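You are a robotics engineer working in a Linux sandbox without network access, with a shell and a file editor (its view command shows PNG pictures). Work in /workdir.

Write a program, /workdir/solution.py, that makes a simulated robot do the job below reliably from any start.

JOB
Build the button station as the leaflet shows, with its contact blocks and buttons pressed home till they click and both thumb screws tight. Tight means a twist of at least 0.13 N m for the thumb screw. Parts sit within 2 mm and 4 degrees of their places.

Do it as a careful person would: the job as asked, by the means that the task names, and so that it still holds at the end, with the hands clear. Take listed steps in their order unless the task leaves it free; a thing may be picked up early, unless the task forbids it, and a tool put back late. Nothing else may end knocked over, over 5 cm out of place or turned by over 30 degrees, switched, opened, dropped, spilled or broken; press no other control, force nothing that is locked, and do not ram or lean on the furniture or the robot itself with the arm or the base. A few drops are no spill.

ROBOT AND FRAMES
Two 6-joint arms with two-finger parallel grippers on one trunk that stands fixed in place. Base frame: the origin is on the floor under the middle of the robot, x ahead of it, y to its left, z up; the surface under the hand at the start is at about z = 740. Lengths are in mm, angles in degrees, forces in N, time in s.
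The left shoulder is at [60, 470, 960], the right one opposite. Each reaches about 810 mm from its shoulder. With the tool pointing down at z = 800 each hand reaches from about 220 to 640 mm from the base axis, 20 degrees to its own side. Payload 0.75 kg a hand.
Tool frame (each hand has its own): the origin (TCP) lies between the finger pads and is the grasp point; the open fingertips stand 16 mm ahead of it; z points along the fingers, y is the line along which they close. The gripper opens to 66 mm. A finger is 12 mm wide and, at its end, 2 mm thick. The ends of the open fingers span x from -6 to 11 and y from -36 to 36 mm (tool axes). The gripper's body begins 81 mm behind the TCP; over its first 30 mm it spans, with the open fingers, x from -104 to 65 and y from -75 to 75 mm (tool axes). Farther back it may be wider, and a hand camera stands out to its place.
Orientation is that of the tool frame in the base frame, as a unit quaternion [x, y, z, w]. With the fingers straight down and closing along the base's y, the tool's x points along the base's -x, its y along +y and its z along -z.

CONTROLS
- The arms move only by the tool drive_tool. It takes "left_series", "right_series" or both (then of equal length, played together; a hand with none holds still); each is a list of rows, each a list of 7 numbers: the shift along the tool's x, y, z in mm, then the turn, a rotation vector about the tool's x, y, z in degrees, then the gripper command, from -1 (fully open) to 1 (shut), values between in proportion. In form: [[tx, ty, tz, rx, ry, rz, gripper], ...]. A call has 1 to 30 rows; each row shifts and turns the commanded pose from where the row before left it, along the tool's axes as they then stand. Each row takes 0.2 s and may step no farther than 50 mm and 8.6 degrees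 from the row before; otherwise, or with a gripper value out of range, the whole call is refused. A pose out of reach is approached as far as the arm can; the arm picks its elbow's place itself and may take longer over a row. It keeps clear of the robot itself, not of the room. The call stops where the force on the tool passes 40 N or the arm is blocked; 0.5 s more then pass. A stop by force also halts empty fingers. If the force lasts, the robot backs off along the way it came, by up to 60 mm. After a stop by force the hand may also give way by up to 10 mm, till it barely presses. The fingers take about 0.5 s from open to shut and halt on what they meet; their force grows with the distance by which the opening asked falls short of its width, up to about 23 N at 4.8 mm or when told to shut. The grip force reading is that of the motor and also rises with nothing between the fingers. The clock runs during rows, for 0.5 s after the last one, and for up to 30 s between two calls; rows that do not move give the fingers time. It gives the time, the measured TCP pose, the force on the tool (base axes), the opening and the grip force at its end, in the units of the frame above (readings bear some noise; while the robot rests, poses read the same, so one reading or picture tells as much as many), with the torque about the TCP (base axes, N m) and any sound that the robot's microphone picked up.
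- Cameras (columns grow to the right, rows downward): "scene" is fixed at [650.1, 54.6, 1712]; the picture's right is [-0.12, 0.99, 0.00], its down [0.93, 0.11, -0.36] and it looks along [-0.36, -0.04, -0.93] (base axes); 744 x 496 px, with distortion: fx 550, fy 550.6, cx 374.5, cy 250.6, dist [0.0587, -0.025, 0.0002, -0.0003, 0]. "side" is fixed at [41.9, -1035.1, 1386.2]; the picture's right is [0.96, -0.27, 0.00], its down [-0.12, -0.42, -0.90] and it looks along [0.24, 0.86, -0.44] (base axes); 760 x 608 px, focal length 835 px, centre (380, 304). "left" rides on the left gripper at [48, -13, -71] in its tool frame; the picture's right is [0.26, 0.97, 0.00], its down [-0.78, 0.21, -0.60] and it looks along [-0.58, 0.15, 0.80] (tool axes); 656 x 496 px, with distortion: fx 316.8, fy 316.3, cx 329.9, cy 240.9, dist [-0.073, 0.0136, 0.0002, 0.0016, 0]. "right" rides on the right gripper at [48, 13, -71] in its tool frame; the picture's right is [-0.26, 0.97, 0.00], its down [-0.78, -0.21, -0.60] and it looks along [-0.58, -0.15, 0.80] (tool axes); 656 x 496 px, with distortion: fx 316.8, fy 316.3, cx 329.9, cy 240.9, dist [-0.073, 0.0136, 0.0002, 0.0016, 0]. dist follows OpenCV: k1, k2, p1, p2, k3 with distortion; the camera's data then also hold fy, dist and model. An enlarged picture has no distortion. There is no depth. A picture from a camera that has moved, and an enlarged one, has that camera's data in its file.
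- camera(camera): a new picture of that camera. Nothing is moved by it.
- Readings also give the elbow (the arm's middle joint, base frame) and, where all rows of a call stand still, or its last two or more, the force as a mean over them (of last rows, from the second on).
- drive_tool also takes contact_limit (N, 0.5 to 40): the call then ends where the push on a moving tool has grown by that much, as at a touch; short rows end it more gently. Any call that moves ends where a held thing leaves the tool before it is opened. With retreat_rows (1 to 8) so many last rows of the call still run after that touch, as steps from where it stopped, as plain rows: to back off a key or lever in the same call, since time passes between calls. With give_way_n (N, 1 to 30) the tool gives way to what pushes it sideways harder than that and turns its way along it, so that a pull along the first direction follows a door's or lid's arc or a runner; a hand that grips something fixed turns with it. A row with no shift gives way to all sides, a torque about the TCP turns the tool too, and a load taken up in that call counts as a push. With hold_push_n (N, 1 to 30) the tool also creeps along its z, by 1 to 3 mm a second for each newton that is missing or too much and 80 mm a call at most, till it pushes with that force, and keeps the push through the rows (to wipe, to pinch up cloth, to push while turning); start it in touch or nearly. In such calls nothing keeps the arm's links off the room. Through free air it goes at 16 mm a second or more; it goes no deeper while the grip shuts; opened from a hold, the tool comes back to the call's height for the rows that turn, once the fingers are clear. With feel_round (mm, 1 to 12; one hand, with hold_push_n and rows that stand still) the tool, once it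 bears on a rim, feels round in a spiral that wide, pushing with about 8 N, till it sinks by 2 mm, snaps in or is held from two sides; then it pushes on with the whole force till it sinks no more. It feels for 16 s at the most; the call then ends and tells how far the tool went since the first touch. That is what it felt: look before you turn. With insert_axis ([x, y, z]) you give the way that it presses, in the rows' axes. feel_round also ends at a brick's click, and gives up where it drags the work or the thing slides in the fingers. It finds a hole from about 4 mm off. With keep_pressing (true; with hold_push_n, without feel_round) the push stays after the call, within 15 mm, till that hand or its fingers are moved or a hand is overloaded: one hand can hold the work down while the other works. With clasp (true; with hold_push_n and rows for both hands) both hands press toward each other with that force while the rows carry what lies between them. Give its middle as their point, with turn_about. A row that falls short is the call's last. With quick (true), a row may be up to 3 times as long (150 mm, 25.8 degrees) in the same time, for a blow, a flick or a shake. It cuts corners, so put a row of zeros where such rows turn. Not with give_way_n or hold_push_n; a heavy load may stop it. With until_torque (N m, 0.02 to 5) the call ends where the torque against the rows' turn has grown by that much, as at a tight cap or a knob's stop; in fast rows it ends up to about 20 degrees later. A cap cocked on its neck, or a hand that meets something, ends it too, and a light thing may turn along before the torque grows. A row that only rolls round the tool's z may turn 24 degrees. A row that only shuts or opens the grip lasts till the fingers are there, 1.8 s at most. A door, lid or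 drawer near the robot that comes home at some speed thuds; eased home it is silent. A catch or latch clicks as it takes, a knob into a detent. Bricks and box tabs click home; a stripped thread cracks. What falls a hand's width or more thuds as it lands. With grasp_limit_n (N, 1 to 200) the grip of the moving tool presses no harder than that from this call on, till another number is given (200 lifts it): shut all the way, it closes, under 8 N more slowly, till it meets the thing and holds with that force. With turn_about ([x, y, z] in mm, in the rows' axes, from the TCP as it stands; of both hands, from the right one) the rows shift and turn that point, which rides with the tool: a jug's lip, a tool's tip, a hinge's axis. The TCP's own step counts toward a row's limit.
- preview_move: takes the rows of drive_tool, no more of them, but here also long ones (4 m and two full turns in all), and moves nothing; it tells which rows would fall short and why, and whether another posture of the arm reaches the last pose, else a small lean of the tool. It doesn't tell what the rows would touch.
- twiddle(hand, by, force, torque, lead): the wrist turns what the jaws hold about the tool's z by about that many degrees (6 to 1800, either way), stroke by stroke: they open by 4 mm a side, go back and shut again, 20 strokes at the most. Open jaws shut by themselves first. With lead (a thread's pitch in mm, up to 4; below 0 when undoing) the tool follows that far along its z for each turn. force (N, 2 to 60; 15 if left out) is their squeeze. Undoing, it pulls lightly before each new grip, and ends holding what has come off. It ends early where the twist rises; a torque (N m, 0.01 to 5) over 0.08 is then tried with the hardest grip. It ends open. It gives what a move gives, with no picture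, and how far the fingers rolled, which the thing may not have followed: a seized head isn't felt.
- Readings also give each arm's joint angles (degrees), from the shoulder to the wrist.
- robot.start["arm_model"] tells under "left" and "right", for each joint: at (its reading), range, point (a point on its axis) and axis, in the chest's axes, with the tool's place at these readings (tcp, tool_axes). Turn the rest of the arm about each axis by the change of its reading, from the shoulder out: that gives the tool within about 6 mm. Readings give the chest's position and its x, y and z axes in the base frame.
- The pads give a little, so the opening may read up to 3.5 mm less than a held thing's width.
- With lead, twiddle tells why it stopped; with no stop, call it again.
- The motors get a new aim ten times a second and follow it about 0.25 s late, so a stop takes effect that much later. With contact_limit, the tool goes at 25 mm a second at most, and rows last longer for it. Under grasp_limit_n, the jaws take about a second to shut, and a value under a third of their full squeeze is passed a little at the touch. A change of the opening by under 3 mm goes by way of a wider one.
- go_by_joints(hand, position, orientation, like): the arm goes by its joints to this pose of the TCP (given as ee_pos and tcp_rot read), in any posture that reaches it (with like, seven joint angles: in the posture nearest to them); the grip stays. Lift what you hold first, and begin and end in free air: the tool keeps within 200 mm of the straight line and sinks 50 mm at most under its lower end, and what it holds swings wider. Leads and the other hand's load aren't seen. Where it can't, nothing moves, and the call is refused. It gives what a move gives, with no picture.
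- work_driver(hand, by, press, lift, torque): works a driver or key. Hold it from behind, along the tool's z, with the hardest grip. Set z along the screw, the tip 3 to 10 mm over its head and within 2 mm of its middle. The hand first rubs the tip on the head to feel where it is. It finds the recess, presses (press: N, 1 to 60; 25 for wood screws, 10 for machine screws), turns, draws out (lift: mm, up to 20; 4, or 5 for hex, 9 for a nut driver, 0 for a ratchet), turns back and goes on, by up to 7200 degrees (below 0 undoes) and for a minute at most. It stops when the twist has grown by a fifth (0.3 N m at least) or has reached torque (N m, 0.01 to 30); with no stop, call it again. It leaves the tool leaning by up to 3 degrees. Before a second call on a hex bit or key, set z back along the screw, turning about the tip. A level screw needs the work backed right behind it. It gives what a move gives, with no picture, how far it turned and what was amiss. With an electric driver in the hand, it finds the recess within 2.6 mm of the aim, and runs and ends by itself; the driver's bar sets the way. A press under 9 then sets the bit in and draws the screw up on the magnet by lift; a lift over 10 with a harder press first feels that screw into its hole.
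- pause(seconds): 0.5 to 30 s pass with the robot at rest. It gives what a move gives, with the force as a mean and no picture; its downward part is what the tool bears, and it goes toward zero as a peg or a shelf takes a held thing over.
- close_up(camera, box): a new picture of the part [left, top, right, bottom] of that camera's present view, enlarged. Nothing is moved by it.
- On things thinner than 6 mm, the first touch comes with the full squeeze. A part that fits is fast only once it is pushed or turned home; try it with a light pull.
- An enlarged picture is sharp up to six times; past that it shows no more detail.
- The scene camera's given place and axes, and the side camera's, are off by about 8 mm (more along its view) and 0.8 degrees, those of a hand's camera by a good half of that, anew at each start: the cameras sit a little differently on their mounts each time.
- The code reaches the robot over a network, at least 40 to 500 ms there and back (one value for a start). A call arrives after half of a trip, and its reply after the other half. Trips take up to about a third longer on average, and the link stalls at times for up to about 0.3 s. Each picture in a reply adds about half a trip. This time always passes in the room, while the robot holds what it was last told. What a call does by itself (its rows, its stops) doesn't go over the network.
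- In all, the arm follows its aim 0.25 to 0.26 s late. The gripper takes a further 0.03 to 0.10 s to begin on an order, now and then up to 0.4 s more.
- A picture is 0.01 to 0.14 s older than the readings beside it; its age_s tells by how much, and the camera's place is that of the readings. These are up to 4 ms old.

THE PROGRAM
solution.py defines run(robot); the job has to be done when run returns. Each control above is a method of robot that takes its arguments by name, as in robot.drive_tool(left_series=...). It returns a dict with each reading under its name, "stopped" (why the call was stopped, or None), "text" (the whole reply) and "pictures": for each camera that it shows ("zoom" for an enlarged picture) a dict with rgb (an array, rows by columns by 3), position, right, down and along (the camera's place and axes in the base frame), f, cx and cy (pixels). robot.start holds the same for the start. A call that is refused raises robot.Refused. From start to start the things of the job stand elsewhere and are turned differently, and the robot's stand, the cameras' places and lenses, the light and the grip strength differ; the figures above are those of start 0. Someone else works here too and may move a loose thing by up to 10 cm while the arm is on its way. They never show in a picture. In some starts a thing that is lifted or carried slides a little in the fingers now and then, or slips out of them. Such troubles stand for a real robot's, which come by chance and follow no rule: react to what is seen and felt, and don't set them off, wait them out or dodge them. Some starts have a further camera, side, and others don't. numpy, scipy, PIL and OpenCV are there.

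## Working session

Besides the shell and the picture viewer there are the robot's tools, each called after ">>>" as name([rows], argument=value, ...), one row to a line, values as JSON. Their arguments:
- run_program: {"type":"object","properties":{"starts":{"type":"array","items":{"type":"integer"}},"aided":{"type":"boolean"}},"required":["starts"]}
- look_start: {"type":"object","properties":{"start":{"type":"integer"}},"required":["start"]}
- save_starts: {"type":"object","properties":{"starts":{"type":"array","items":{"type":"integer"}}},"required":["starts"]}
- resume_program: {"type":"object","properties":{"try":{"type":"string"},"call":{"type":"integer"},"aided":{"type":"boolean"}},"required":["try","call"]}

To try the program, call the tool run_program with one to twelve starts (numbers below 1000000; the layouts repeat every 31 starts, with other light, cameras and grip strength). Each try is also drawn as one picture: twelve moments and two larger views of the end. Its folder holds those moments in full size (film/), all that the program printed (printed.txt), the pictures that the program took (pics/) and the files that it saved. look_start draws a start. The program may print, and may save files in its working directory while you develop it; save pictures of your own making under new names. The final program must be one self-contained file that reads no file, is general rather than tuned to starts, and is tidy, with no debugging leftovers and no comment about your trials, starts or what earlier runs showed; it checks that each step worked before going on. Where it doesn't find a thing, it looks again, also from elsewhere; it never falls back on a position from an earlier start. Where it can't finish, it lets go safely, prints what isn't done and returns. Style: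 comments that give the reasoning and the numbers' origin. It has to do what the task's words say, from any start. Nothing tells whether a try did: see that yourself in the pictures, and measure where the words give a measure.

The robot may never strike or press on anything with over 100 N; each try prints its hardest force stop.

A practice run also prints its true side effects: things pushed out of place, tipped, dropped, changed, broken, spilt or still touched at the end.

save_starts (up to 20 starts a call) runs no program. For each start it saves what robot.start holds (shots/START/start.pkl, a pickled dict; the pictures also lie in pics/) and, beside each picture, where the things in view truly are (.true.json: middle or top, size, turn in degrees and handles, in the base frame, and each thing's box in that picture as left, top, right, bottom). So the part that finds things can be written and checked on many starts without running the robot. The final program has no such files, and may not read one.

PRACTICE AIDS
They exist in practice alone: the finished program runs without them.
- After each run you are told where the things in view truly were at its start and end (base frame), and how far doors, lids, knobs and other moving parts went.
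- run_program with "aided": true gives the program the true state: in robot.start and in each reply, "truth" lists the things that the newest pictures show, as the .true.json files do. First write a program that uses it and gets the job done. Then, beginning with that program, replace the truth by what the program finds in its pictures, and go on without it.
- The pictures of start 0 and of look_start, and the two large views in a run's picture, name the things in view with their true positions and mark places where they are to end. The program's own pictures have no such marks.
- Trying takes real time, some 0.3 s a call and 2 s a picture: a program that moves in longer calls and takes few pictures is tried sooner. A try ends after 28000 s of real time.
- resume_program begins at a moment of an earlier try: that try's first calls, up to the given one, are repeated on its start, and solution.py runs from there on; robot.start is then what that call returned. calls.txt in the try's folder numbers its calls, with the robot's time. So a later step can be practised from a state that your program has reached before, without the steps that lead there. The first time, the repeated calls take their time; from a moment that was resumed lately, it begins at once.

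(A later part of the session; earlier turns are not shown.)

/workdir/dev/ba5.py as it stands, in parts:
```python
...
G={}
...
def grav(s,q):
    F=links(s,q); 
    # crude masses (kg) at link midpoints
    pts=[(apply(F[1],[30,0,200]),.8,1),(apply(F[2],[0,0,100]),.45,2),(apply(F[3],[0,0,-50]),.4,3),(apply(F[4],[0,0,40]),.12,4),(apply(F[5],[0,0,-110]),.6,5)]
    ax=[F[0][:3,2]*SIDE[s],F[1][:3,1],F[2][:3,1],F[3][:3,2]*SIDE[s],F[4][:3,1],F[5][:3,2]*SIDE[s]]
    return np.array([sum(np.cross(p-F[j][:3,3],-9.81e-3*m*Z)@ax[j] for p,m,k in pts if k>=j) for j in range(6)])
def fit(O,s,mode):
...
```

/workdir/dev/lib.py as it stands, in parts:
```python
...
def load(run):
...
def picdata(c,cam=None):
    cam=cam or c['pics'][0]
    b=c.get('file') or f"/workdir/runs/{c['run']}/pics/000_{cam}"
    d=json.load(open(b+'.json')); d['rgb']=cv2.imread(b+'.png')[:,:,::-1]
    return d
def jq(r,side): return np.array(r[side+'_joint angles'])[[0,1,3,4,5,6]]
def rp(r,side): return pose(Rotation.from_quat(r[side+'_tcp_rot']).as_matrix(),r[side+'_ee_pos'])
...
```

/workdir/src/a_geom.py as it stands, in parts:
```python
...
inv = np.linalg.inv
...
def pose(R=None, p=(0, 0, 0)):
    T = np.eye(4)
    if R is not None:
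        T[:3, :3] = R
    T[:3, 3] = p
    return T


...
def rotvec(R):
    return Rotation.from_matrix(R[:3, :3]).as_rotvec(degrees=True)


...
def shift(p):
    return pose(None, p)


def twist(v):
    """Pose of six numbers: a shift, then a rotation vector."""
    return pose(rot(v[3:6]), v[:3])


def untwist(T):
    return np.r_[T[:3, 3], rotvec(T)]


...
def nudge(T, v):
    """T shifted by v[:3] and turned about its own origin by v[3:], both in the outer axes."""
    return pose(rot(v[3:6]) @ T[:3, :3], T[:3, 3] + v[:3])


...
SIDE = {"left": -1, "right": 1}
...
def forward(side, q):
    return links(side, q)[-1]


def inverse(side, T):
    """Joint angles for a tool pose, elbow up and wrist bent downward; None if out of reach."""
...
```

```bash
cd /workdir; export OMP_NUM_THREADS=1; cat > dev/ba6.py <<'E'
__name__='x'
exec(open('/workdir/dev/ba5.py').read())
for key in [('007_start15','left'),('007_start12','right'),('007_start26','right')]:
    O=G[key]; s=key[1]
    y,r,c=fit(O,s,'')
    print(key)
    for o,d in zip(O,r):
        q2=inverse(s,o['C']@inv(O[0]['M']@twist(y[6:12])))
        print(o['n'],o['q'].round().astype(int),d,o['sd'][[0,2,3]],grav(s,o['q'])[3:].round(2), (q2-o['q']-y[:6]) if q2 is not None else '')
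E
python dev/ba6.py
```

```text
('007_start15', 'left')
13 [ 67  44  58   0  80 109] [ 0.43  0.16  0.42  0.03  0.12 -0.05] [0.2  0.28 0.05] [-0.   -0.01  0.  ] [ 0.15 -0.48  0.95 -0.1  -0.55  0.37]
16 [ 67  44  56   0  80 110] [ 0.17 -0.12  1.63 -0.14  0.03 -0.06] [0.21 0.28 0.05] [-0. -0. -0.] [ 0.11 -0.37  0.98 -0.09 -0.5   0.34]
19 [ 67  45  58   0  79 110] [ 0.03 -0.05  0.71 -0.07 -0.07 -0.11] [0.18 0.25 0.04] [ 0.   -0.02 -0.  ] [ 0.07 -0.37  0.82  0.05 -0.37  0.32]
23 [  54   34   75  -22   79 -154] [ 0.11  0.54  0.54 -0.1  -0.19  0.05] [0.28 0.28 0.07] [ 0.2  -0.09 -0.  ] [ 0.07 -0.27  0.54  0.11 -0.03  0.16]
26 [ 53  16 112   6  37  53] [ 0.12  0.04  0.2  -0.07  0.04  0.01] [0.15 0.16 0.04] [-0.03  0.15  0.  ] [ 0.15 -0.32  0.53 -0.24 -0.22  0.45]
29 [ 33  16  99   0  66 -61] [ 0.32 -0.98 -0.05  0.04  0.05  0.01] [0.42 0.23 0.03] [-0.   -0.01 -0.  ] [-0.13 -0.63  0.93  0.01 -0.37  0.  ]
32 [63 28 93 -3 52 47] [-0.29 -0.08  0.03  0.03 -0.04 -0.07] [0.12 0.15 0.05] [ 0.02  0.07 -0.  ] [ 0.06 -0.3   0.54 -0.   -0.24  0.3 ]
35 [63 28 93 -3 51 48] [-0.14  0.28 -0.34  0.06 -0.    0.11] [0.13 0.15 0.05] [0.02 0.08 0.  ] [ 0.1  -0.3   0.44 -0.   -0.19  0.16]
38 [63 29 94 -3 51 47] [ 0.06  0.45 -0.67  0.04 -0.05  0.06] [0.11 0.15 0.04] [0.02 0.06 0.  ] [ 0.13 -0.3   0.4   0.03 -0.1   0.22]
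41 [ 48  31  87  13  41 159] [ 0.07 -0.39 -0.04  0.05  0.    0.07] [0.22 0.1  0.1 ] [-0.07  0.19  0.  ] [-0.02 -0.46  0.83  0.12 -0.41 -0.08]
44 [46 31 75  0 76 21] [ 0.55 -0.88  0.38  0.04  0.17  0.04] [0.29 0.26 0.07] [-0.   -0.02  0.  ] [ 0.01 -0.73  1.29 -0.09 -0.71  0.14]
50 [58 52 51 28 86 79] [-1.   -0.72 -0.85  0.16 -0.36 -0.04] [0.65 0.33 0.1 ] [-0.26 -0.09 -0.  ] [-0.15 -0.61  1.15  0.42 -0.41 -0.27]
53 [57 51 51 28 86 78] [-0.5  -0.59 -0.14  0.12 -0.35  0.02] [0.66 0.3  0.1 ] [-0.26 -0.09 -0.  ] [-0.1  -0.57  1.19  0.39 -0.45 -0.3 ]
56 [58 52 53 28 85 78] [-0.93 -0.98  0.31  0.   -0.46  0.03] [0.57 0.3  0.1 ] [-0.26 -0.1  -0.  ] [-0.16 -0.45  1.08  0.4  -0.27 -0.3 ]
62 [65 31 89 -3 46 84] [ 0.1   0.68 -0.81  0.   -0.1   0.04] [0.15 0.21 0.07] [0.02 0.14 0.  ] [ 0.13 -0.26  0.29  0.03  0.01  0.24]
65 [ 52  46  60   3  76 -13] [-0.17 -1.17  0.67  0.06 -0.04 -0.16] [0.18 0.17 0.05] [-0.03 -0.02  0.  ] [-0.1  -0.69  1.43  0.09 -0.77  0.13]
68 [ 18  37  83   4  70 -50] [ 0.61  0.26 -2.   -0.34 -0.51 -0.15] [0.77 0.35 0.04] [-0.03 -0.11  0.  ] [-0.07 -0.48  0.6  -0.15  0.45  0.36]
72 [ 19  36  83   4  70 -50] [ 0.71 -0.12 -1.8  -0.37 -0.33 -0.19] [0.81 0.37 0.04] [-0.03 -0.09 -0.  ] [-0.08 -0.56  0.75 -0.23  0.22  0.4 ]
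75 [ 18  37  84   4  70 -50] [ 1.42  0.14 -1.91 -0.33 -0.27 -0.17] [0.69 0.33 0.04] [-0.03 -0.11  0.  ] [-0.03 -0.7   0.99 -0.19  0.04  0.41]
78 [ 30   6 135  -4  49 -61] [0.04 0.03 0.16 0.12 0.1  0.14] [0.27 0.46 0.1 ] [ 0.02 -0.09 -0.  ] [ 0.   -0.45  0.66  0.06 -0.35 -0.01]
82 [18 36 83  6 71 66] [-3.7  13.97 -2.9  -3.16 -1.74 -1.39] [1.02 0.91 0.47] [-0.05 -0.11  0.  ] [ 1.79  1.22 -3.15 -2.09  4.08  4.86]
90 [ 43   8 130   6  41 -16] [ 0.03  0.06  0.63  0.03 -0.04  0.06] [0.18 0.27 0.03] [-0.03  0.01  0.  ] [ 0.09 -0.25  0.56  0.12 -0.31  0.08]
94 [ 43   8 129   7  41 -16] [-0.22  0.1   0.66  0.07  0.09  0.15] [0.19 0.27 0.03] [-0.03  0.01 -0.  ] [ 0.1  -0.27  0.56  0.06 -0.42  0.03]
97 [ 43  10 129   6  41 -17] [-0.11  0.14  0.29  0.04 -0.01  0.08] [0.18 0.26 0.03] [-0.03 -0.    0.  ] [ 0.09 -0.29  0.52  0.1  -0.27  0.07]
100 [18 29 95  6 55 49] [-2.94  6.5  -0.7  -1.9  -1.44 -1.11] [0.68 0.31 0.3 ] [-0.04  0.    0.  ] [ 0.87  0.7  -1.56 -1.89  2.57  3.42]
('007_start12', 'right')
105 [36 32 70  0 79 30] [ 0.49 -0.17 -0.07 -0.06  0.12  0.01] [0.67 0.48 0.23] [-0.   -0.01 -0.  ] [ 0.07  0.01 -0.04 -0.02 -0.1   0.06]
108 [36 32 70  0 80 31] [ 0.31 -0.14 -0.18 -0.09  0.14  0.02] [0.73 0.51 0.23] [-0.   -0.01 -0.  ] [ 0.05  0.01 -0.08 -0.01 -0.1   0.06]
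111 [37 33 71  0 78 31] [ 0.89  0.23 -0.55 -0.15 -0.01 -0.02] [0.57 0.45 0.21] [ 0.   -0.02  0.  ] [ 0.02 -0.1   0.08  0.13 -0.05 -0.04]
114 [ 59  42  56 -14  98 113] [0.48 0.24 0.28 0.02 0.06 0.14] [0.29 0.41 0.08] [ 0.14 -0.16 -0.  ] [ 0.04  0.03 -0.   -0.01 -0.    0.17]
117 [58 62 27  2 76 92] [-0.19  0.18 -0.33 -0.04 -0.06  0.12] [0.19 0.2  0.05] [-0.02  0.15  0.  ] [-0.03  0.32 -0.68  0.06  0.36  0.08]
120 [ 51  23  95   0  64 140] [ 0.43  0.26 -0.71 -0.1  -0.1  -0.01] [0.74 0.9  0.24] [-0.   -0.02 -0.  ] [-0.03 -0.04 -0.08  0.16  0.09 -0.13]
123 [26 33 78 31 91 34] [-0.33  0.14  0.14  0.01 -0.05  0.05] [0.54 0.17 0.06] [-0.28 -0.21 -0.  ] [-0.01  0.18 -0.27  0.02  0.11  0.08]
126 [26 33 77 32 91 34] [ 0.09 -0.45  0.48  0.04 -0.05 -0.04] [0.54 0.17 0.05] [-0.28 -0.21  0.  ] [ 0.09  0.21 -0.26  0.    0.08  0.09]
129 [26 35 78 31 91 34] [-0.46  0.29  0.35  0.03 -0.09  0.04] [0.51 0.16 0.06] [-0.27 -0.23 -0.  ] [-0.03  0.22 -0.29  0.01  0.15  0.07]
132 [ 29  21  93  22  78 -16] [ 0.89 -0.07  0.4  -0.05  0.19 -0.08] [0.59 0.55 0.06] [-0.19 -0.13  0.  ] [ 0.12 -0.05  0.1  -0.03 -0.24 -0.06]
135 [50 41 55  0 84 84] [ 0.1  -0.06  0.39  0.12 -0.   -0.  ] [0.32 0.29 0.06] [-0.   -0.01  0.  ] [ 0.03  0.23 -0.36 -0.07  0.22  0.01]
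138 [ 43  29  77   1  71 132] [-0.06  0.23  0.32  0.01 -0.08  0.14] [0.53 0.21 0.09] [-0.01  0.03 -0.  ] [-0.02  0.13 -0.17  0.05  0.1   0.09]
141 [33 40 69 36 80 -8] [-0.   -0.05 -0.15 -0.04 -0.02  0.02] [0.3  0.27 0.06] [-0.32 -0.11  0.  ] [ 0.02  0.13 -0.25  0.03  0.1   0.07]
144 [33 41 68 37 80 -8] [ 0.07  0.15  0.27 -0.12  0.03 -0.02] [0.3  0.28 0.06] [-0.32 -0.11 -0.  ] [ 0.    0.11 -0.14  0.09 -0.01 -0.09]
147 [33 42 69 36 80 -8] [ 0.06  0.07 -0.32 -0.   -0.12 -0.06] [0.27 0.26 0.06] [-0.31 -0.13  0.  ] [ 0.01  0.16 -0.31  0.03  0.26  0.08]
150 [ 55  36  76   0  71 128] [ 0.26 -0.37 -0.35 -0.1  -0.12  0.02] [0.3  0.21 0.07] [-0.   -0.02  0.  ] [ 0.    0.12 -0.27  0.17  0.14 -0.06]
153 [ 53  55  47  11 112  28] [ 0.15 -0.7   0.63  0.05  0.17 -0.01] [0.3  0.22 0.05] [-0.1  -0.32 -0.  ] [ 0.08  0.35 -0.61 -0.1   0.18  0.12]
156 [  53   21  108  -25   41 -148] [-0.62 -0.53 -0.09  0.09 -0.22 -0.02] [0.41 0.14 0.1 ] [ 0.13  0.06 -0.  ] [-0.07  0.2  -0.45  0.41  0.34 -0.51]
160 [ 66  41  80  -6  85 133] [ -7.62   0.39 -11.46  -0.44  -5.2   -0.29] [0.79 1.1  0.18] [ 0.06 -0.26 -0.  ] [-2.1   0.39 -2.9   3.24  3.92 -4.9 ]
164 [ 66  41  80  -6  86 133] [ -7.32   0.09 -12.12  -0.59  -5.01  -0.34] [0.81 1.11 0.17] [ 0.05 -0.25  0.  ] [-2.03  0.27 -2.82  3.19  3.77 -4.75]
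167 [ 66  42  80  -7  86 133] [ -6.51  -0.69 -14.18  -0.5   -5.9   -0.22] [0.75 1.12 0.19] [ 0.06 -0.27 -0.  ] [-2.11  0.26 -3.22  3.75  4.53 -5.3 ]
174 [ 42  29  97  -1  58 108] [ 3.39 -1.48  4.55  1.09  0.5  -0.37] [2.37 3.85 1.08] [ 0.01 -0.04  0.  ] [ 0.75  0.43  0.07 -1.31 -0.1   1.15]
178 [ 64  54  48  -3  79 -54] [-0.73  0.09 -0.17 -0.03 -0.56 -0.02] [0.33 0.26 0.09] [ 0.03 -0.02 -0.  ] [-0.19  0.36 -0.76  0.52  0.6  -0.37]
('007_start26', 'right')
97 [ 12   2 131   0  47 -13] [ 0.27 -0.47 -0.41 -0.07 -0.21 -0.04] [0.27 0.44 0.14] [ 0. -0.  0.] [-0.06  1.28 -1.78  0.09  0.69 -0.72]
100 [ 12   2 131   0  47 -14] [-0.35  0.12 -0.11  0.07 -0.1  -0.21] [0.26 0.41 0.14] [-0.   -0.01  0.  ] [-0.09  1.37 -1.83 -0.14  0.58 -0.77]
103 [ 12   3 132   0  47 -14] [-0.33 -1.14 -1.17 -0.15  0.03  0.26] [0.22 0.37 0.13] [ 0.   -0.02  0.  ] [-0.02  1.13 -1.88  0.14  0.7  -0.42]
106 [ 11  18 106  23  51 146] [-0.16 -0.16  0.29 -0.07 -0.17  0.02] [0.32 0.34 0.05] [-0.14  0.03 -0.  ] [ 0.08  1.38 -2.18 -0.15  1.04 -0.04]
109 [ 50   4 119 -21  60  20] [ 0.37 -0.1   0.71  0.13 -0.04  0.1 ] [0.25 0.35 0.04] [ 0.15 -0.04 -0.  ] [-0.69  0.83 -0.9  -0.16 -0.14 -1.09]
112 [ 50  34  76   0  71 -72] [-0.42  0.25 -0.31  0.01 -0.07 -0.05] [0.27 0.3  0.09] [ 0.   -0.01  0.  ] [-0.38  0.86 -1.59 -0.02  0.78 -0.99]
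115 [56 38 63  1 59 88] [ 0.    0.44 -0.3  -0.08  0.01 -0.03] [0.5  0.31 0.05] [-0.01  0.2  -0.  ] [-0.35  0.73 -1.35  0.35  0.58 -1.05]
118 [56 38 62  1 59 88] [ 0.66  0.36 -0.08 -0.1   0.14 -0.15] [0.5  0.31 0.05] [-0.01  0.21 -0.  ] [-0.28  0.66 -1.17  0.27  0.39 -1.08]
121 [56 40 62  0 59 88] [-0.17  0.52 -0.1  -0.14  0.    0.12] [0.47 0.3  0.05] [-0.    0.19 -0.  ] [-0.36  0.68 -1.22  0.33  0.45 -0.9 ]
124 [ 55  40  62  -9  93 -76] [-1.07 -0.29 -0.16  0.03 -0.3  -0.02] [0.91 0.35 0.1 ] [ 0.09 -0.15  0.  ] [-0.42  1.19 -2.19 -0.11  1.06 -1.19]
127 [57 62 28  0 91 31] [ 0.02  1.51  0.6  -0.05  0.06 -0.11] [0.17 0.13 0.06] [ 0.   -0.02 -0.  ] [-0.29  1.46 -2.8  -0.1   1.27 -0.95]
130 [ 38   1 120  -7  44 107] [ 0.51 -0.33  0.16  0.06 -0.02  0.02] [0.37 0.29 0.08] [0.04 0.15 0.  ] [-0.48  0.98 -1.23  0.27  0.21 -1.22]
133 [36 31 79 13 67 27] [ 0.82  0.18  0.23 -0.1   0.35  0.  ] [0.31 0.17 0.13] [-0.11  0.02 -0.  ] [-0.12  0.88 -1.57 -0.17  0.47 -0.53]
136 [35 31 78 14 68 27] [ 1.64  0.24  0.17  0.01  0.45 -0.  ] [0.33 0.17 0.11] [-0.12  0.02 -0.  ] [-0.03  0.74 -1.35 -0.31  0.36 -0.42]
139 [36 33 79 13 67 27] [ 0.67 -0.34  0.03 -0.05  0.15  0.24] [0.47 0.15 0.13] [-0.11  0.   -0.  ] [-0.11  0.98 -1.75 -0.13  0.7  -0.24]
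142 [ 48  33  82   0  66 141] [-1.29  0.12  0.7   0.04 -0.41  0.04] [0.41 0.34 0.06] [-0.   -0.01  0.  ] [-0.51  1.18 -1.98  0.21  1.13 -1.1 ]
145 [ 17   3 130  25  47 -25] [ 0.1  -0.77  0.22  0.03 -0.02  0.02] [0.24 0.32 0.06] [-0.13 -0.02 -0.  ] [-0.08  1.28 -1.67 -0.25  0.56 -0.29]
148 [ 44  15  98 -15  72  61] [ 0.37 -0.55  0.32  0.07 -0.05  0.01] [0.37 0.37 0.08] [ 0.13 -0.06 -0.  ] [-0.33  0.97 -1.39 -0.12  0.28 -0.93]
151 [  14   23  106   -1   43 -130] [ 0.1   0.15 -0.22 -0.11 -0.01  0.06] [0.28 0.16 0.03] [0.01 0.08 0.  ] [-0.01  1.12 -2.04  0.21  0.9  -0.65]
155 [  14   23  106   -1   43 -129] [ 0.15 -0.24 -0.04 -0.    0.03 -0.14] [0.28 0.17 0.03] [0.01 0.08 0.  ] [ 0.07  1.14 -2.    0.08  0.82 -0.69]
158 [  14   24  106   -2   43 -130] [-0.63 -1.36 -0.6   0.05  0.11 -0.31] [0.28 0.16 0.03] [0.01 0.06 0.  ] [ 0.2   1.16 -2.2  -0.04  0.94 -0.66]
161 [ 12  -1 148 -20  30  16] [ 1.31 -4.39 -8.06  0.44 -1.15  0.49] [0.25 1.47 0.16] [ 0.05  0.01 -0.  ] [ 0.84  0.06 -2.45  1.39  3.61 -1.05]
165 [ 15  32  91  -3  65 127] [ 0.16 -0.19 -0.71  0.05  0.19 -0.02] [0.33 0.42 0.12] [ 0.03 -0.09 -0.  ] [ 0.14  1.13 -2.24 -0.18  0.93 -0.39]
173 [ 52  15 125 -10  56  86] [-1.43 -0.25  1.27  0.07  0.17  0.1 ] [0.28 0.57 0.07] [ 0.05 -0.16  0.  ] [-0.89  0.85 -1.12 -0.69  0.08 -0.89]
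177 [ 52  15 124 -10  57  86] [-1.93  0.89  3.26  0.23  0.39 -0.1 ] [0.26 0.51 0.07] [ 0.05 -0.16 -0.  ] [-0.95  1.06 -0.94 -1.11 -0.31 -0.78]
180 [ 52  16 125 -10  56  86] [-0.48  0.03 -0.23 -0.03 -0.09 -0.05] [0.31 0.63 0.07] [ 0.05 -0.17  0.  ] [-0.89  0.57 -1.03 -0.45  0.33 -1.27]
183 [17 29 96 -9 59 85] [-2.94  1.68  0.05 -0.35 -0.4   0.52] [0.51 0.23 0.09] [ 0.06 -0.05  0.  ] [-0.42  1.67 -2.96  0.55  1.47 -0.96]
```

```bash
cd /workdir; ls runs/006_start6; python - <<'E'
import pickle
r=pickle.load(open('runs/006_start6/rec.pkl','rb'))
print(type(r),len(r))
for i,x in enumerate(r):
    if isinstance(x,dict): print(i,list(x)[:12])
    else: print(i,[type(y) if not isinstance(y,str) else y for y in x])
E
cat dev/e2.py | head -50
```

```text
calls.txt
film
film.png
p00_scene.png
p01_sbase.png
p02_sbase.png
p03_scover.png
p04_baseleft.png
p05_zbaseleft.png
p06_baseleft.png
p07_zbaseleft.png
p08_baseleft.png
p09_zbaseleft.png
p10_baseright.png
p11_zbaseright.png
p12_baseright.png
p13_zbaseright.png
p14_baseright.png
p15_zbaseright.png
p16_fing.png
p17_hand.png
p18_own.png
p19_fing.png
p20_hand.png
p21_own.png
p22_fing.png
p23_hand.png
p24_own.png
pics
printed.txt
rec.pkl
solution.py
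<class 'list'> 25
0 ['tag', 'cam', 'pic', 'read']
1 ['tag', 'cam', 'pic', 'read']
2 ['tag', 'cam', 'pic', 'read']
3 ['tag', 'cam', 'pic', 'read']
4 ['tag', 'cam', 'pic', 'read']
5 ['tag', 'cam', 'pic', 'read']
6 ['tag', 'cam', 'pic', 'read']
7 ['tag', 'cam', 'pic', 'read']
8 ['tag', 'cam', 'pic', 'read']
9 ['tag', 'cam', 'pic', 'read']
10 ['tag', 'cam', 'pic', 'read']
11 ['tag', 'cam', 'pic', 'read']
12 ['tag', 'cam', 'pic', 'read']
13 ['tag', 'cam', 'pic', 'read']
14 ['tag', 'cam', 'pic', 'read']
15 ['tag', 'cam', 'pic', 'read']
16 ['tag', 'cam', 'pic', 'read']
17 ['tag', 'cam', 'pic', 'read']
18 ['tag', 'cam', 'pic', 'read']
19 ['tag', 'cam', 'pic', 'read']
20 ['tag', 'cam', 'pic', 'read']
21 ['tag', 'cam', 'pic', 'read']
22 ['tag', 'cam', 'pic', 'read']
23 ['tag', 'cam', 'pic', 'read']
24 ['tag', 'cam', 'pic', 'read']
def run(robot):
    tr={t['name']:t for t in robot.start['truth']}
    B=np.array(tr['station base']['centre']); C=np.array(tr['station cover']['centre'])
    rec=[]; last={'r':robot.start}
    def pic(cam,box=None,tag=''):
        r=robot.camera(camera=cam) if box is None else robot.close_up(camera=cam,box=box)
        p=list(r['pictures'].values())[0]
        rec.append(dict(tag=tag,cam=cam,pic=p,read={k:v for k,v in last['r'].items() if k!='pictures'}))
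        cv2.imwrite(f'p{len(rec)-1:02d}_{tag}.png',p['rgb'][:,:,::-1])
        return p
    def go(s,T):
        try: last['r']=goj(robot,s,T)
        except robot.Refused as e: print('refused',s,T[:3,3]); return False
        last['r']=robot.pause(seconds=0.5); return True
    def zoom(cam,P,half,tag):
        p=robot.start['pictures'][cam]
        d=np.array(P)-p['position']; z=d@p['along']
        u=p['f']*(d@p['right'])/z+p['cx']; v=p['f']*(d@p['down'])/z+p['cy']; h=p['f']*half/z
        pic(cam,[int(u-h),int(v-h*.7),int(u+h),int(v+h*.7)],tag)
    go('left',down([300,330,1000])); go('right',down([300,-330,1000]))
    pic('scene',None,'scene')
    for dy in(-70,70): zoom('scene',B+[0,dy,0],95,'sbase'); 
    zoom('scene',C,150,'scover')
    for s,sg in(('left',1),('right',-1)):
        for dy,tl,h in((70*sg,(0,0),860),(70*sg,(0,25),880),(60*sg,(0,0),800)):
            if go(s,down([B[0]-(0 if tl[1]==0 else 10),B[1]+dy,h],0,tl)):
                pic(s,None,'base'+s); pic(s,[170,40,490,280],'zbase'+s)
        go(s,down([300,330*sg,1000]))
    # fingers seen from outside
    for yaw,g in((0,-1),(90,-1),(90,1)):
        go('right',down([400,-200,880],yaw))
        last['r']=robot.drive_tool(right_series=[[0,0,0,0,0,0,g]])
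        zoom('side',[400,-200,910],90,'fing'); zoom('side',[400,-200,980],220,'hand'); pic('right',None,'own')
    pickle.dump(rec,open('rec.pkl','wb'))
```

```bash
cd /workdir; cat dev/mont.py; R=runs/006_start6; python dev/mont.py view/a.png 3 0.75 $R/p16_fing.png $R/p19_fing.png $R/p22_fing.png $R/p18_own.png $R/p24_own.png $R/p17_hand.png
```

```text
import sys, cv2, numpy as np
# usage: mont.py out cols scale files...
out=sys.argv[1]; cols=int(sys.argv[2]); sc=float(sys.argv[3])
ims=[]
for f in sys.argv[4:]:
    im=cv2.imread(f)
    im=cv2.resize(im,None,fx=sc,fy=sc,interpolation=cv2.INTER_AREA if sc<1 else cv2.INTER_CUBIC)
    cv2.putText(im,f.split('/')[-1][:-4],(3,14),0,0.5,(0,255,255),1)
    ims.append(im)
h=max(i.shape[0] for i in ims); w=max(i.shape[1] for i in ims)
rows=(len(ims)+cols-1)//cols
S=np.zeros((rows*h,cols*w,3),np.uint8)
for k,im in enumerate(ims):
    S[k//cols*h:k//cols*h+im.shape[0],k%cols*w:k%cols*w+im.shape[1]]=im
cv2.imwrite(out,S)
```

View /workdir/view/a.png

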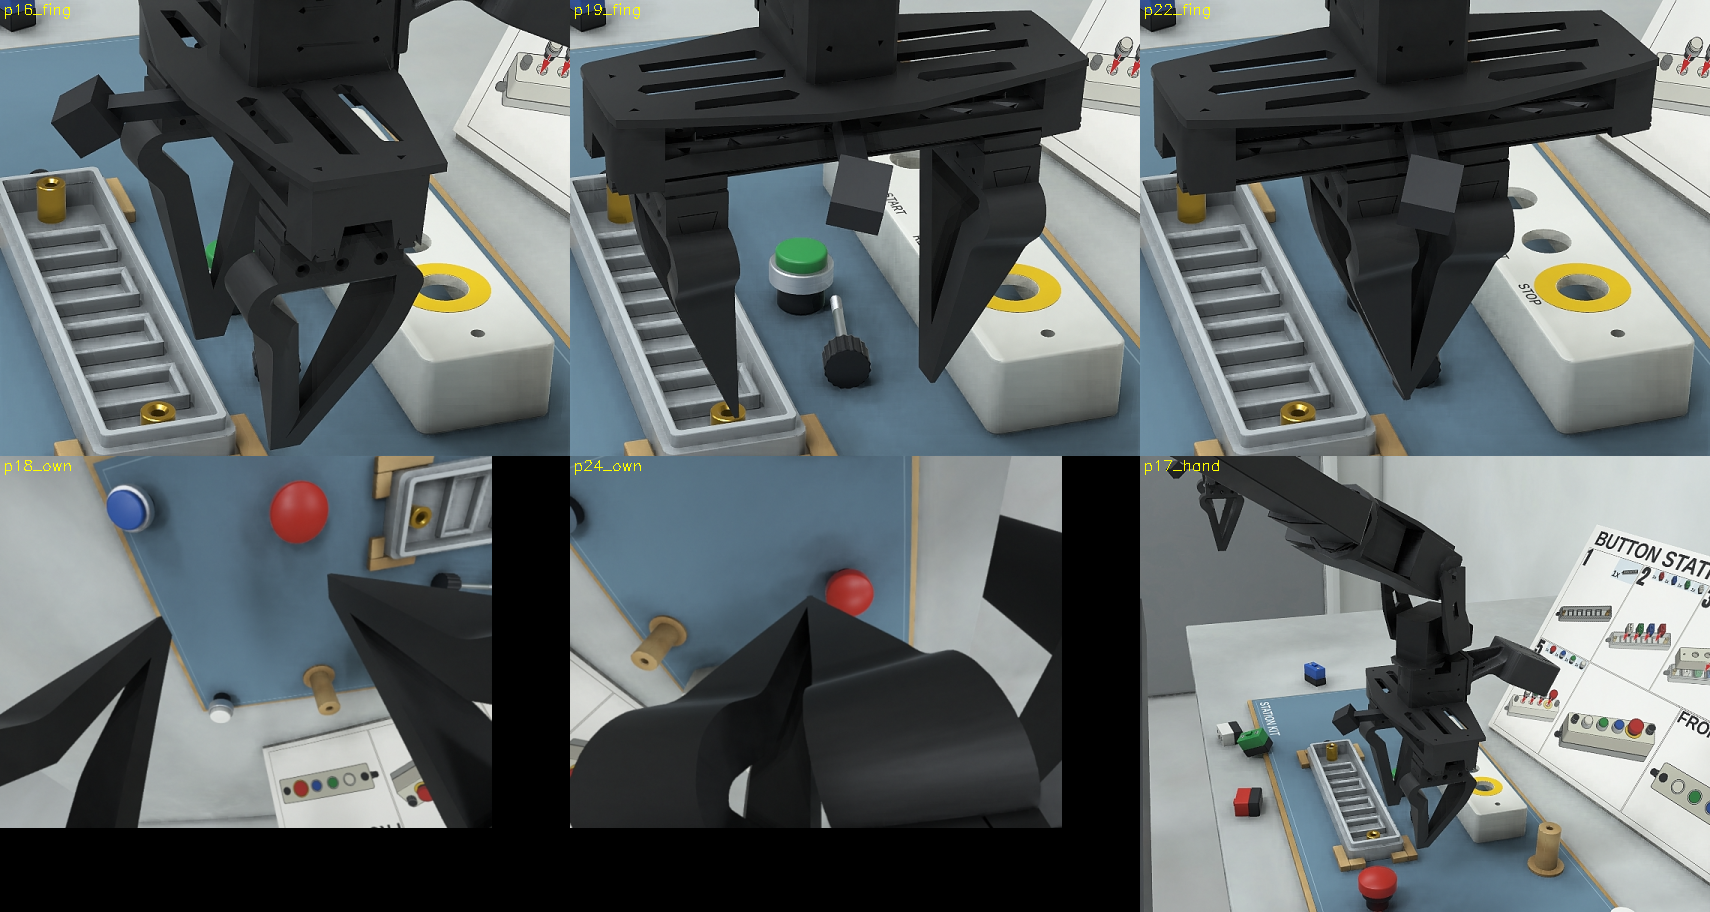

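```bash
cd /workdir; export OMP_NUM_THREADS=1; cat > dev/fg1.py <<'E'
__name__='x'
exec(open('/workdir/dev/ba5.py').read())
# kinematic posterior of the mounts
def kin(O,s):
    M0=O[0]['M']; sig=np.r_[[1.2,.4,.4,2.5,1.5,2.5],[3.5]*3,[.4]*3,[1,1,.01,.01,.01,.3]]
    def model(x,o):
        y=x*sig
        return nudge(pose(None,[400,0,750]),y[12:18])@shift([-400,0,-750])@forward(s,o['q']+y[:6])@M0@twist(y[6:12])
    def res(x):
        r=[]
        for o in O:
            C=model(x,o); d=np.r_[C[:3,3]-o['C'][:3,3],rotvec(C[:3,:3]@o['C'][:3,:3].T)]
            r.append(o['W']@d)
        return np.r_[np.concatenate(r),x]
    for o in O:
        S=inv(o['L'].T@o['L'])+np.diag([.2,.2,.2,.05,.05,.05])**2; o['W']=inv(np.linalg.cholesky(S))
    f=least_squares(res,0*sig,loss='cauchy',f_scale=2.)
    r=res(f.x)[:6*len(O)].reshape(-1,6); good=(r**2).sum(1)<30
    O[:]=[o for o,g in zip(O,good) if g]
    f=least_squares(res,f.x)
    P=inv(f.jac.T@f.jac)*np.outer(sig,sig)
    return dict(y=f.x*sig,P=P,M0=M0,chi=2*f.cost/(6*len(O)),n=len(O),C={o['n']:model(f.x,o) for o in O})
K={}
for k,O in G.items():
    K[k]=r=kin(O,k[1]); print(k,r['n'],round(r['chi'],2),r['y'][:12],np.sqrt(np.diag(r['P']))[6:12])
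print(np.sqrt(np.mean([r['y']**2 for r in K.values()],0)),np.mean([r['y'] for r in K.values()],0))
print(K[k]['M0'])
pickle.dump(K,open('dev/kin.pkl','wb'))
E
python dev/fg1.py
```

```text
('007_start5', 'left') 20 1.92 [ 0.02 -0.04  0.02 -0.9   1.54  1.37 -0.99  1.32  3.16 -0.08  0.57  0.4 ] [0.33 0.14 0.18 0.02 0.24 0.32]
('007_start5', 'right') 13 1.36 [-0.45  0.02  0.25  0.78  0.14 -1.55 -2.84  2.44  5.56 -0.35 -0.13 -0.11] [0.33 0.17 0.27 0.03 0.24 0.32]
('007_start7', 'left') 21 1.46 [-1.27 -0.13 -0.04  2.87  1.26  3.72  4.39 -0.12 -0.81  0.02 -0.28 -0.39] [0.37 0.16 0.23 0.02 0.24 0.32]
('007_start7', 'right') 20 1.05 [-1.49 -0.23  0.34  3.99 -0.39 -3.34  3.83  1.37  1.76  0.02 -0.25 -0.35] [0.35 0.14 0.2  0.03 0.24 0.32]
('007_start26', 'left') 13 1.65 [-1.33 -0.4   0.03  3.35  1.37  4.12 -1.2  -2.64  2.65  0.25 -0.02 -0.13] [0.37 0.17 0.2  0.03 0.24 0.32]
('007_start26', 'right') 21 1.85 [-0.91  0.14 -0.1   0.86  2.65  2.53 -2.72 -1.87 -0.55 -0.31 -0.15  0.01] [0.36 0.14 0.18 0.02 0.24 0.32]
('007_start2', 'left') 13 1.61 [-1.07  0.37 -0.52  2.39  1.95 -1.42  2.33 -2.92  3.5  -0.6   0.21  0.17] [0.37 0.17 0.2  0.04 0.24 0.31]
('007_start2', 'right') 17 1.69 [-0.48 -0.18  0.48  0.99 -0.1   0.36 -1.27  0.42 -2.63 -0.03 -0.29 -0.18] [0.37 0.19 0.23 0.02 0.24 0.32]
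('007_start12', 'left') 18 1.8 [-0.13 -0.07 -0.09  0.47  0.2   2.33 -0.2  -0.57  6.22 -0.09 -0.45 -0.41] [0.34 0.15 0.15 0.03 0.24 0.32]
('007_start12', 'right') 20 1.11 [ 0.08  0.25 -0.39 -0.23  0.47 -0.87  7.73 -1.07 -7.49 -0.1  -0.07 -0.19] [0.39 0.13 0.16 0.02 0.24 0.32]
('007_start15', 'left') 20 1.7 [-0.1  -0.19  0.15  1.24 -1.59 -1.7   2.98  4.17  4.56  0.15  0.02  0.03] [0.32 0.12 0.16 0.02 0.23 0.32]
('007_start15', 'right') 17 2.13 [ 1.1   0.42 -0.27 -3.51  0.68  1.59  3.67 -1.33 -1.79 -0.25 -0.34 -0.26] [0.37 0.15 0.19 0.03 0.24 0.32]
[0.88 0.24 0.28 2.2  1.29 2.35 3.43 2.03 3.98 0.25 0.28 0.26 1.49 1.72 0.   0.01 0.01 0.37] [-0.5  -0.   -0.01  1.02  0.68  0.6   1.31 -0.07  1.18 -0.11 -0.1  -0.12  0.61  0.66 -0.   -0.01  0.   -0.05]
[[ -0.26  -0.78  -0.58  46.89]
 [  0.97  -0.21  -0.15  13.37]
 [ -0.    -0.6    0.8  -71.51]
 [  0.     0.     0.     1.  ]]
```

```bash
cd /workdir; export OMP_NUM_THREADS=1; cat > dev/fg2.py <<'E'
exec(open('/workdir/dev/lib.py').read())
out=pickle.load(open('dev/ba3.pkl','rb'))
for s in SIDE:
    O=[o for o in out if o['c']['args']['camera']==s and o['c']['call']=='camera']
    print(O[0]['c']['read'][s+'_joint angles'],O[0]['c']['read'][s+'_ee_pos'],O[0]['c']['read'][s+'_tcp_rot'],{k:v for k,v in picdata(O[0]['c']).items() if k!='rgb'})
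    A=np.array([untwist(inv(rp(o['c']['read'],s))@o['told']) for o in O]); B=np.array([untwist(inv(forward(s,jq(o['c']['read'],s)))@o['told']) for o in O])
    print(np.round(np.median(A,0),3).tolist(),A.std(0),np.median(B,0),B.std(0))
    print(np.array([inverse(s,rp(o['c']['read'],s))-jq(o['c']['read'],s) for o in O]).std(0))
E
python dev/fg2.py
```

```text
[41.3, 14.3, 0.0, 99.8, 0.1, 67.3, 74.2] [360.8, 205.1, 914.3] [-0.284, 0.959, 0.01, -0.007] {'position': [328.9, 167.2, 985.6], 'right': [-0.7408, 0.6713, 0.0232], 'down': [0.5499, 0.5862, 0.595], 'along': [0.3859, 0.4535, -0.8034], 'f': 316.8, 'cx': 329.9, 'cy': 240.9, 'fy': 316.3, 'dist': [-0.073, 0.0136, 0.0002, 0.0016, 0], 'model': 'radial', 'age_s': 0.119}
[48.094, -12.743, -71.607, -31.133, -23.978, 72.448] [0.3  0.28 0.31 0.08 0.07 0.07] [ 48.03 -12.81 -71.61 -31.17 -24.    72.4 ] [0.32 0.29 0.4  0.07 0.08 0.07]
[0.04 0.05 0.08 0.08 0.09 0.08]
[34.3, 24.5, 0.0, 83.2, 0.1, 73.4, 4.8] [440.5, -210.4, 917.2] [-0.255, 0.967, -0.002, -0.009] {'position': [394.1, -221.9, 989.5], 'right': [-0.2527, 0.9675, -0.0056], 'down': [0.7862, 0.2088, 0.5815], 'along': [0.5638, 0.1426, -0.8135], 'f': 316.8, 'cx': 329.9, 'cy': 240.9, 'fy': 316.3, 'dist': [-0.073, 0.0136, 0.0002, 0.0016, 0], 'model': 'radial', 'age_s': 0.109}
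[47.708, 12.646, -71.205, -25.65, -33.363, 100.794] [0.53 0.52 0.37 0.08 0.08 0.08] [ 47.69  12.69 -71.16 -25.68 -33.41 100.84] [0.59 0.57 0.4  0.07 0.07 0.08]
[0.04 0.07 0.11 0.07 0.1  0.09]
```

```bash
cd /workdir; export OMP_NUM_THREADS=1; cat > dev/fg2.py <<'E'
exec(open('/workdir/dev/lib.py').read())
out=pickle.load(open('dev/ba3.pkl','rb'))
for run in sorted({o['c']['run'] for o in out}):
  for s in SIDE:
    O=[o for o in out if o['c']['args']['camera']==s and o['c']['call']=='camera' and o['c']['run']==run]
    A=np.array([untwist(inv(rp(o['c']['read'],s))@o['told']) for o in O]); B=np.array([untwist(inv(forward(s,jq(o['c']['read'],s)))@o['told']) for o in O])
    print(run,s,np.median(A,0),A.std(0),np.median(B,0),B.std(0))
o=O[3]; print(o['c']['read']['text'][:600])
E
python dev/fg2.py
```

```text
007_start12 left [ 48.07 -12.75 -71.74 -31.14 -23.96  72.45] [0.39 0.2  0.24 0.08 0.06 0.06] [ 48.05 -12.88 -71.78 -31.19 -24.01  72.41] [0.41 0.29 0.33 0.07 0.06 0.06]
007_start12 right [ 47.47  12.59 -71.51 -25.64 -33.37 100.84] [0.35 0.52 0.43 0.06 0.07 0.06] [ 47.39  12.69 -71.4  -25.7  -33.42 100.84] [0.47 0.47 0.44 0.06 0.07 0.06]
007_start15 left [ 48.11 -12.93 -71.57 -31.13 -23.98  72.45] [0.24 0.23 0.22 0.06 0.08 0.06] [ 48.04 -12.9  -71.63 -31.12 -23.98  72.41] [0.23 0.28 0.37 0.07 0.07 0.05]
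007_start15 right [ 47.7   12.73 -71.23 -25.66 -33.34 100.82] [0.49 0.5  0.36 0.07 0.08 0.06] [ 47.59  13.04 -71.24 -25.69 -33.42 100.87] [0.57 0.6  0.35 0.06 0.07 0.05]
007_start2 left [ 48.1  -12.75 -71.56 -31.11 -24.05  72.42] [0.26 0.41 0.5  0.09 0.07 0.07] [ 48.06 -12.84 -71.59 -31.17 -24.08  72.37] [0.35 0.29 0.52 0.09 0.07 0.05]
007_start2 right [ 47.75  12.41 -71.26 -25.66 -33.37 100.78] [0.45 0.56 0.44 0.08 0.09 0.05] [ 47.71  12.56 -71.17 -25.66 -33.43 100.81] [0.46 0.56 0.47 0.07 0.1  0.06]
007_start26 left [ 48.04 -12.71 -71.65 -31.2  -23.95  72.4 ] [0.4  0.26 0.32 0.07 0.07 0.08] [ 47.91 -12.79 -71.69 -31.21 -23.97  72.34] [0.36 0.3  0.41 0.06 0.08 0.06]
007_start26 right [ 47.65  12.64 -71.16 -25.69 -33.34 100.75] [0.63 0.5  0.32 0.1  0.07 0.11] [ 47.54  12.72 -71.08 -25.71 -33.38 100.79] [0.63 0.58 0.39 0.1  0.07 0.11]
007_start5 left [ 48.09 -12.7  -71.57 -31.1  -23.98  72.43] [0.24 0.26 0.21 0.07 0.07 0.08] [ 47.95 -12.77 -71.51 -31.17 -24.    72.4 ] [0.25 0.26 0.31 0.06 0.08 0.09]
007_start5 right [ 47.72  12.94 -71.16 -25.65 -33.36 100.78] [0.37 0.55 0.36 0.08 0.08 0.12] [ 47.83  13.02 -71.18 -25.68 -33.41 100.82] [0.49 0.7  0.39 0.06 0.06 0.11]
007_start7 left [ 48.12 -12.65 -71.44 -31.13 -23.96  72.51] [0.17 0.24 0.21 0.07 0.06 0.05] [ 48.09 -12.62 -71.43 -31.17 -23.99  72.43] [0.27 0.24 0.31 0.07 0.06 0.05]
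007_start7 right [ 48.44  12.4  -71.13 -25.63 -33.38 100.85] [0.39 0.4  0.19 0.07 0.07 0.05] [ 48.49  12.41 -71.08 -25.65 -33.41 100.88] [0.41 0.39 0.29 0.06 0.05 0.04]
clock: 109.5
left_ee_pos: [330.8, 519.4, 1074.7]
left_tcp_rot: [-0.175, 0.984, 0.001, -0.007]
left_force: [2.7, 0.8, 0.8]
left_mean force: [2.77, 0.17, 1.35]
left_torque: [0.05, -0.02, 0.01]
left_finger_gap: 65.4
left_grip_force: 0.1
left_joint angles: [-10.2, -15.2, 0.0, 103.5, -0.2, 92.7, 9.9]
left_elbow: [38.3, 466.8, 1262.2]
right_ee_pos: [350.9, -210.9, 905.2]
right_tcp_rot: [-0.302, 0.931, 0.029, -0.205]
right_force: [4.4, 3.3, -1.3]
right_mean force: [4.7, 3.67, -1.24]
right_torque: [-0.04, -0.13, 0.0]
right_finger_gap: 65.9
right_grip_force: 0.0
right_joint angles: [36.4, 25.8, 0.0, 87
```

```bash
cd /workdir; export OMP_NUM_THREADS=1; python - <<'E'
s=open('dev/fg1.py').read()
s=s.replace("K={}\n","""MN={s:pose(Rotation.from_matrix(np.mean([o['M'][:3,:3] for k,O in G.items() if k[1]==s for o in O],0)).as_matrix(),[47.9,12.75*SIDE[s],-71.4]) for s in SIDE}
print(MN['left'].round(4).tolist(),MN['right'].round(4).tolist())
for k,O in G.items():
    for o in O:
        o['q']=inverse(k[1],forward(k[1],o['q'])@o['M']@inv(MN[k[1]])); o['M']=MN[k[1]]
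K={}
""")
open('dev/fg1.py','w').write(s)
E
python dev/fg1.py
```

```text
[[0.2565, -0.7754, -0.5771, 47.9], [0.9666, 0.2059, 0.1528, -12.75], [0.0003, -0.597, 0.8023, -71.4], [0.0, 0.0, 0.0, 1.0]] [[-0.2568, -0.7753, -0.5771, 47.9], [0.9665, -0.206, -0.1534, 12.75], [0.0, -0.5971, 0.8022, -71.4], [0.0, 0.0, 0.0, 1.0]]
('007_start5', 'left') 20 1.3 [ 0.03  0.1  -0.14 -0.96  1.57  1.38 -1.02  1.51  2.69 -0.07  0.53  0.37] [0.33 0.14 0.18 0.03 0.24 0.32]
('007_start5', 'right') 11 0.7 [-0.41  0.16 -0.01  0.77  0.17 -1.56 -2.86  3.02  5.93 -0.29 -0.15 -0.12] [0.33 0.25 0.35 0.03 0.24 0.32]
('007_start7', 'left') 21 0.93 [-1.26 -0.23  0.07  2.82  1.23  3.72  4.39 -0.4  -1.06  0.07 -0.32 -0.42] [0.37 0.16 0.23 0.02 0.24 0.32]
('007_start7', 'right') 20 0.78 [-1.49 -0.25  0.4   3.94 -0.46 -3.29  3.91  1.06  1.43  0.03 -0.2  -0.31] [0.34 0.14 0.2  0.03 0.24 0.32]
('007_start26', 'left') 12 1.14 [-1.29 -0.17 -0.25  3.31  1.37  4.3  -1.61 -1.52  2.49  0.28 -0.05 -0.16] [0.38 0.19 0.23 0.03 0.24 0.32]
('007_start26', 'right') 23 1.45 [-0.84  0.23 -0.3   0.85  2.78  2.45 -3.22 -1.97 -0.07 -0.25 -0.09  0.06] [0.36 0.14 0.18 0.02 0.24 0.31]
('007_start2', 'left') 15 0.99 [-1.14  0.39 -0.44  2.34  1.9  -1.55  2.12 -2.35  2.73 -0.65  0.16  0.14] [0.37 0.16 0.19 0.03 0.24 0.31]
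('007_start2', 'right') 18 1.06 [-0.45 -0.1   0.39  1.01 -0.16  0.45 -0.44  0.8  -2.59 -0.05 -0.38 -0.27] [0.36 0.16 0.2  0.02 0.24 0.32]
('007_start12', 'left') 18 1.29 [-0.14 -0.02 -0.04  0.46  0.06  2.3  -0.3  -0.54  5.8  -0.07 -0.41 -0.37] [0.34 0.13 0.16 0.03 0.24 0.32]
('007_start12', 'right') 20 0.71 [ 0.18  0.22 -0.34 -0.28  0.42 -0.83  7.59 -0.25 -7.36 -0.08 -0.05 -0.17] [0.39 0.13 0.16 0.02 0.24 0.32]
('007_start15', 'left') 20 0.88 [-0.1  -0.2   0.2   1.19 -1.63 -1.73  2.8   4.41  3.9   0.24 -0.    0.01] [0.32 0.12 0.16 0.02 0.23 0.32]
('007_start15', 'right') 18 2.01 [ 1.17  0.45 -0.32 -3.51  0.65  1.64  4.15 -0.24 -1.45 -0.25 -0.37 -0.28] [0.37 0.15 0.18 0.03 0.24 0.32]
[0.88 0.24 0.28 2.18 1.31 2.38 3.47 1.93 3.77 0.26 0.28 0.26 1.32 1.57 0.   0.01 0.01 0.36] [-0.48  0.05 -0.07  0.99  0.66  0.61  1.29  0.29  1.03 -0.09 -0.11 -0.13  0.4   0.47 -0.   -0.01 -0.   -0.07]
[[ -0.26  -0.78  -0.58  47.9 ]
 [  0.97  -0.21  -0.15  12.75]
 [  0.    -0.6    0.8  -71.4 ]
 [  0.     0.     0.     1.  ]]
```

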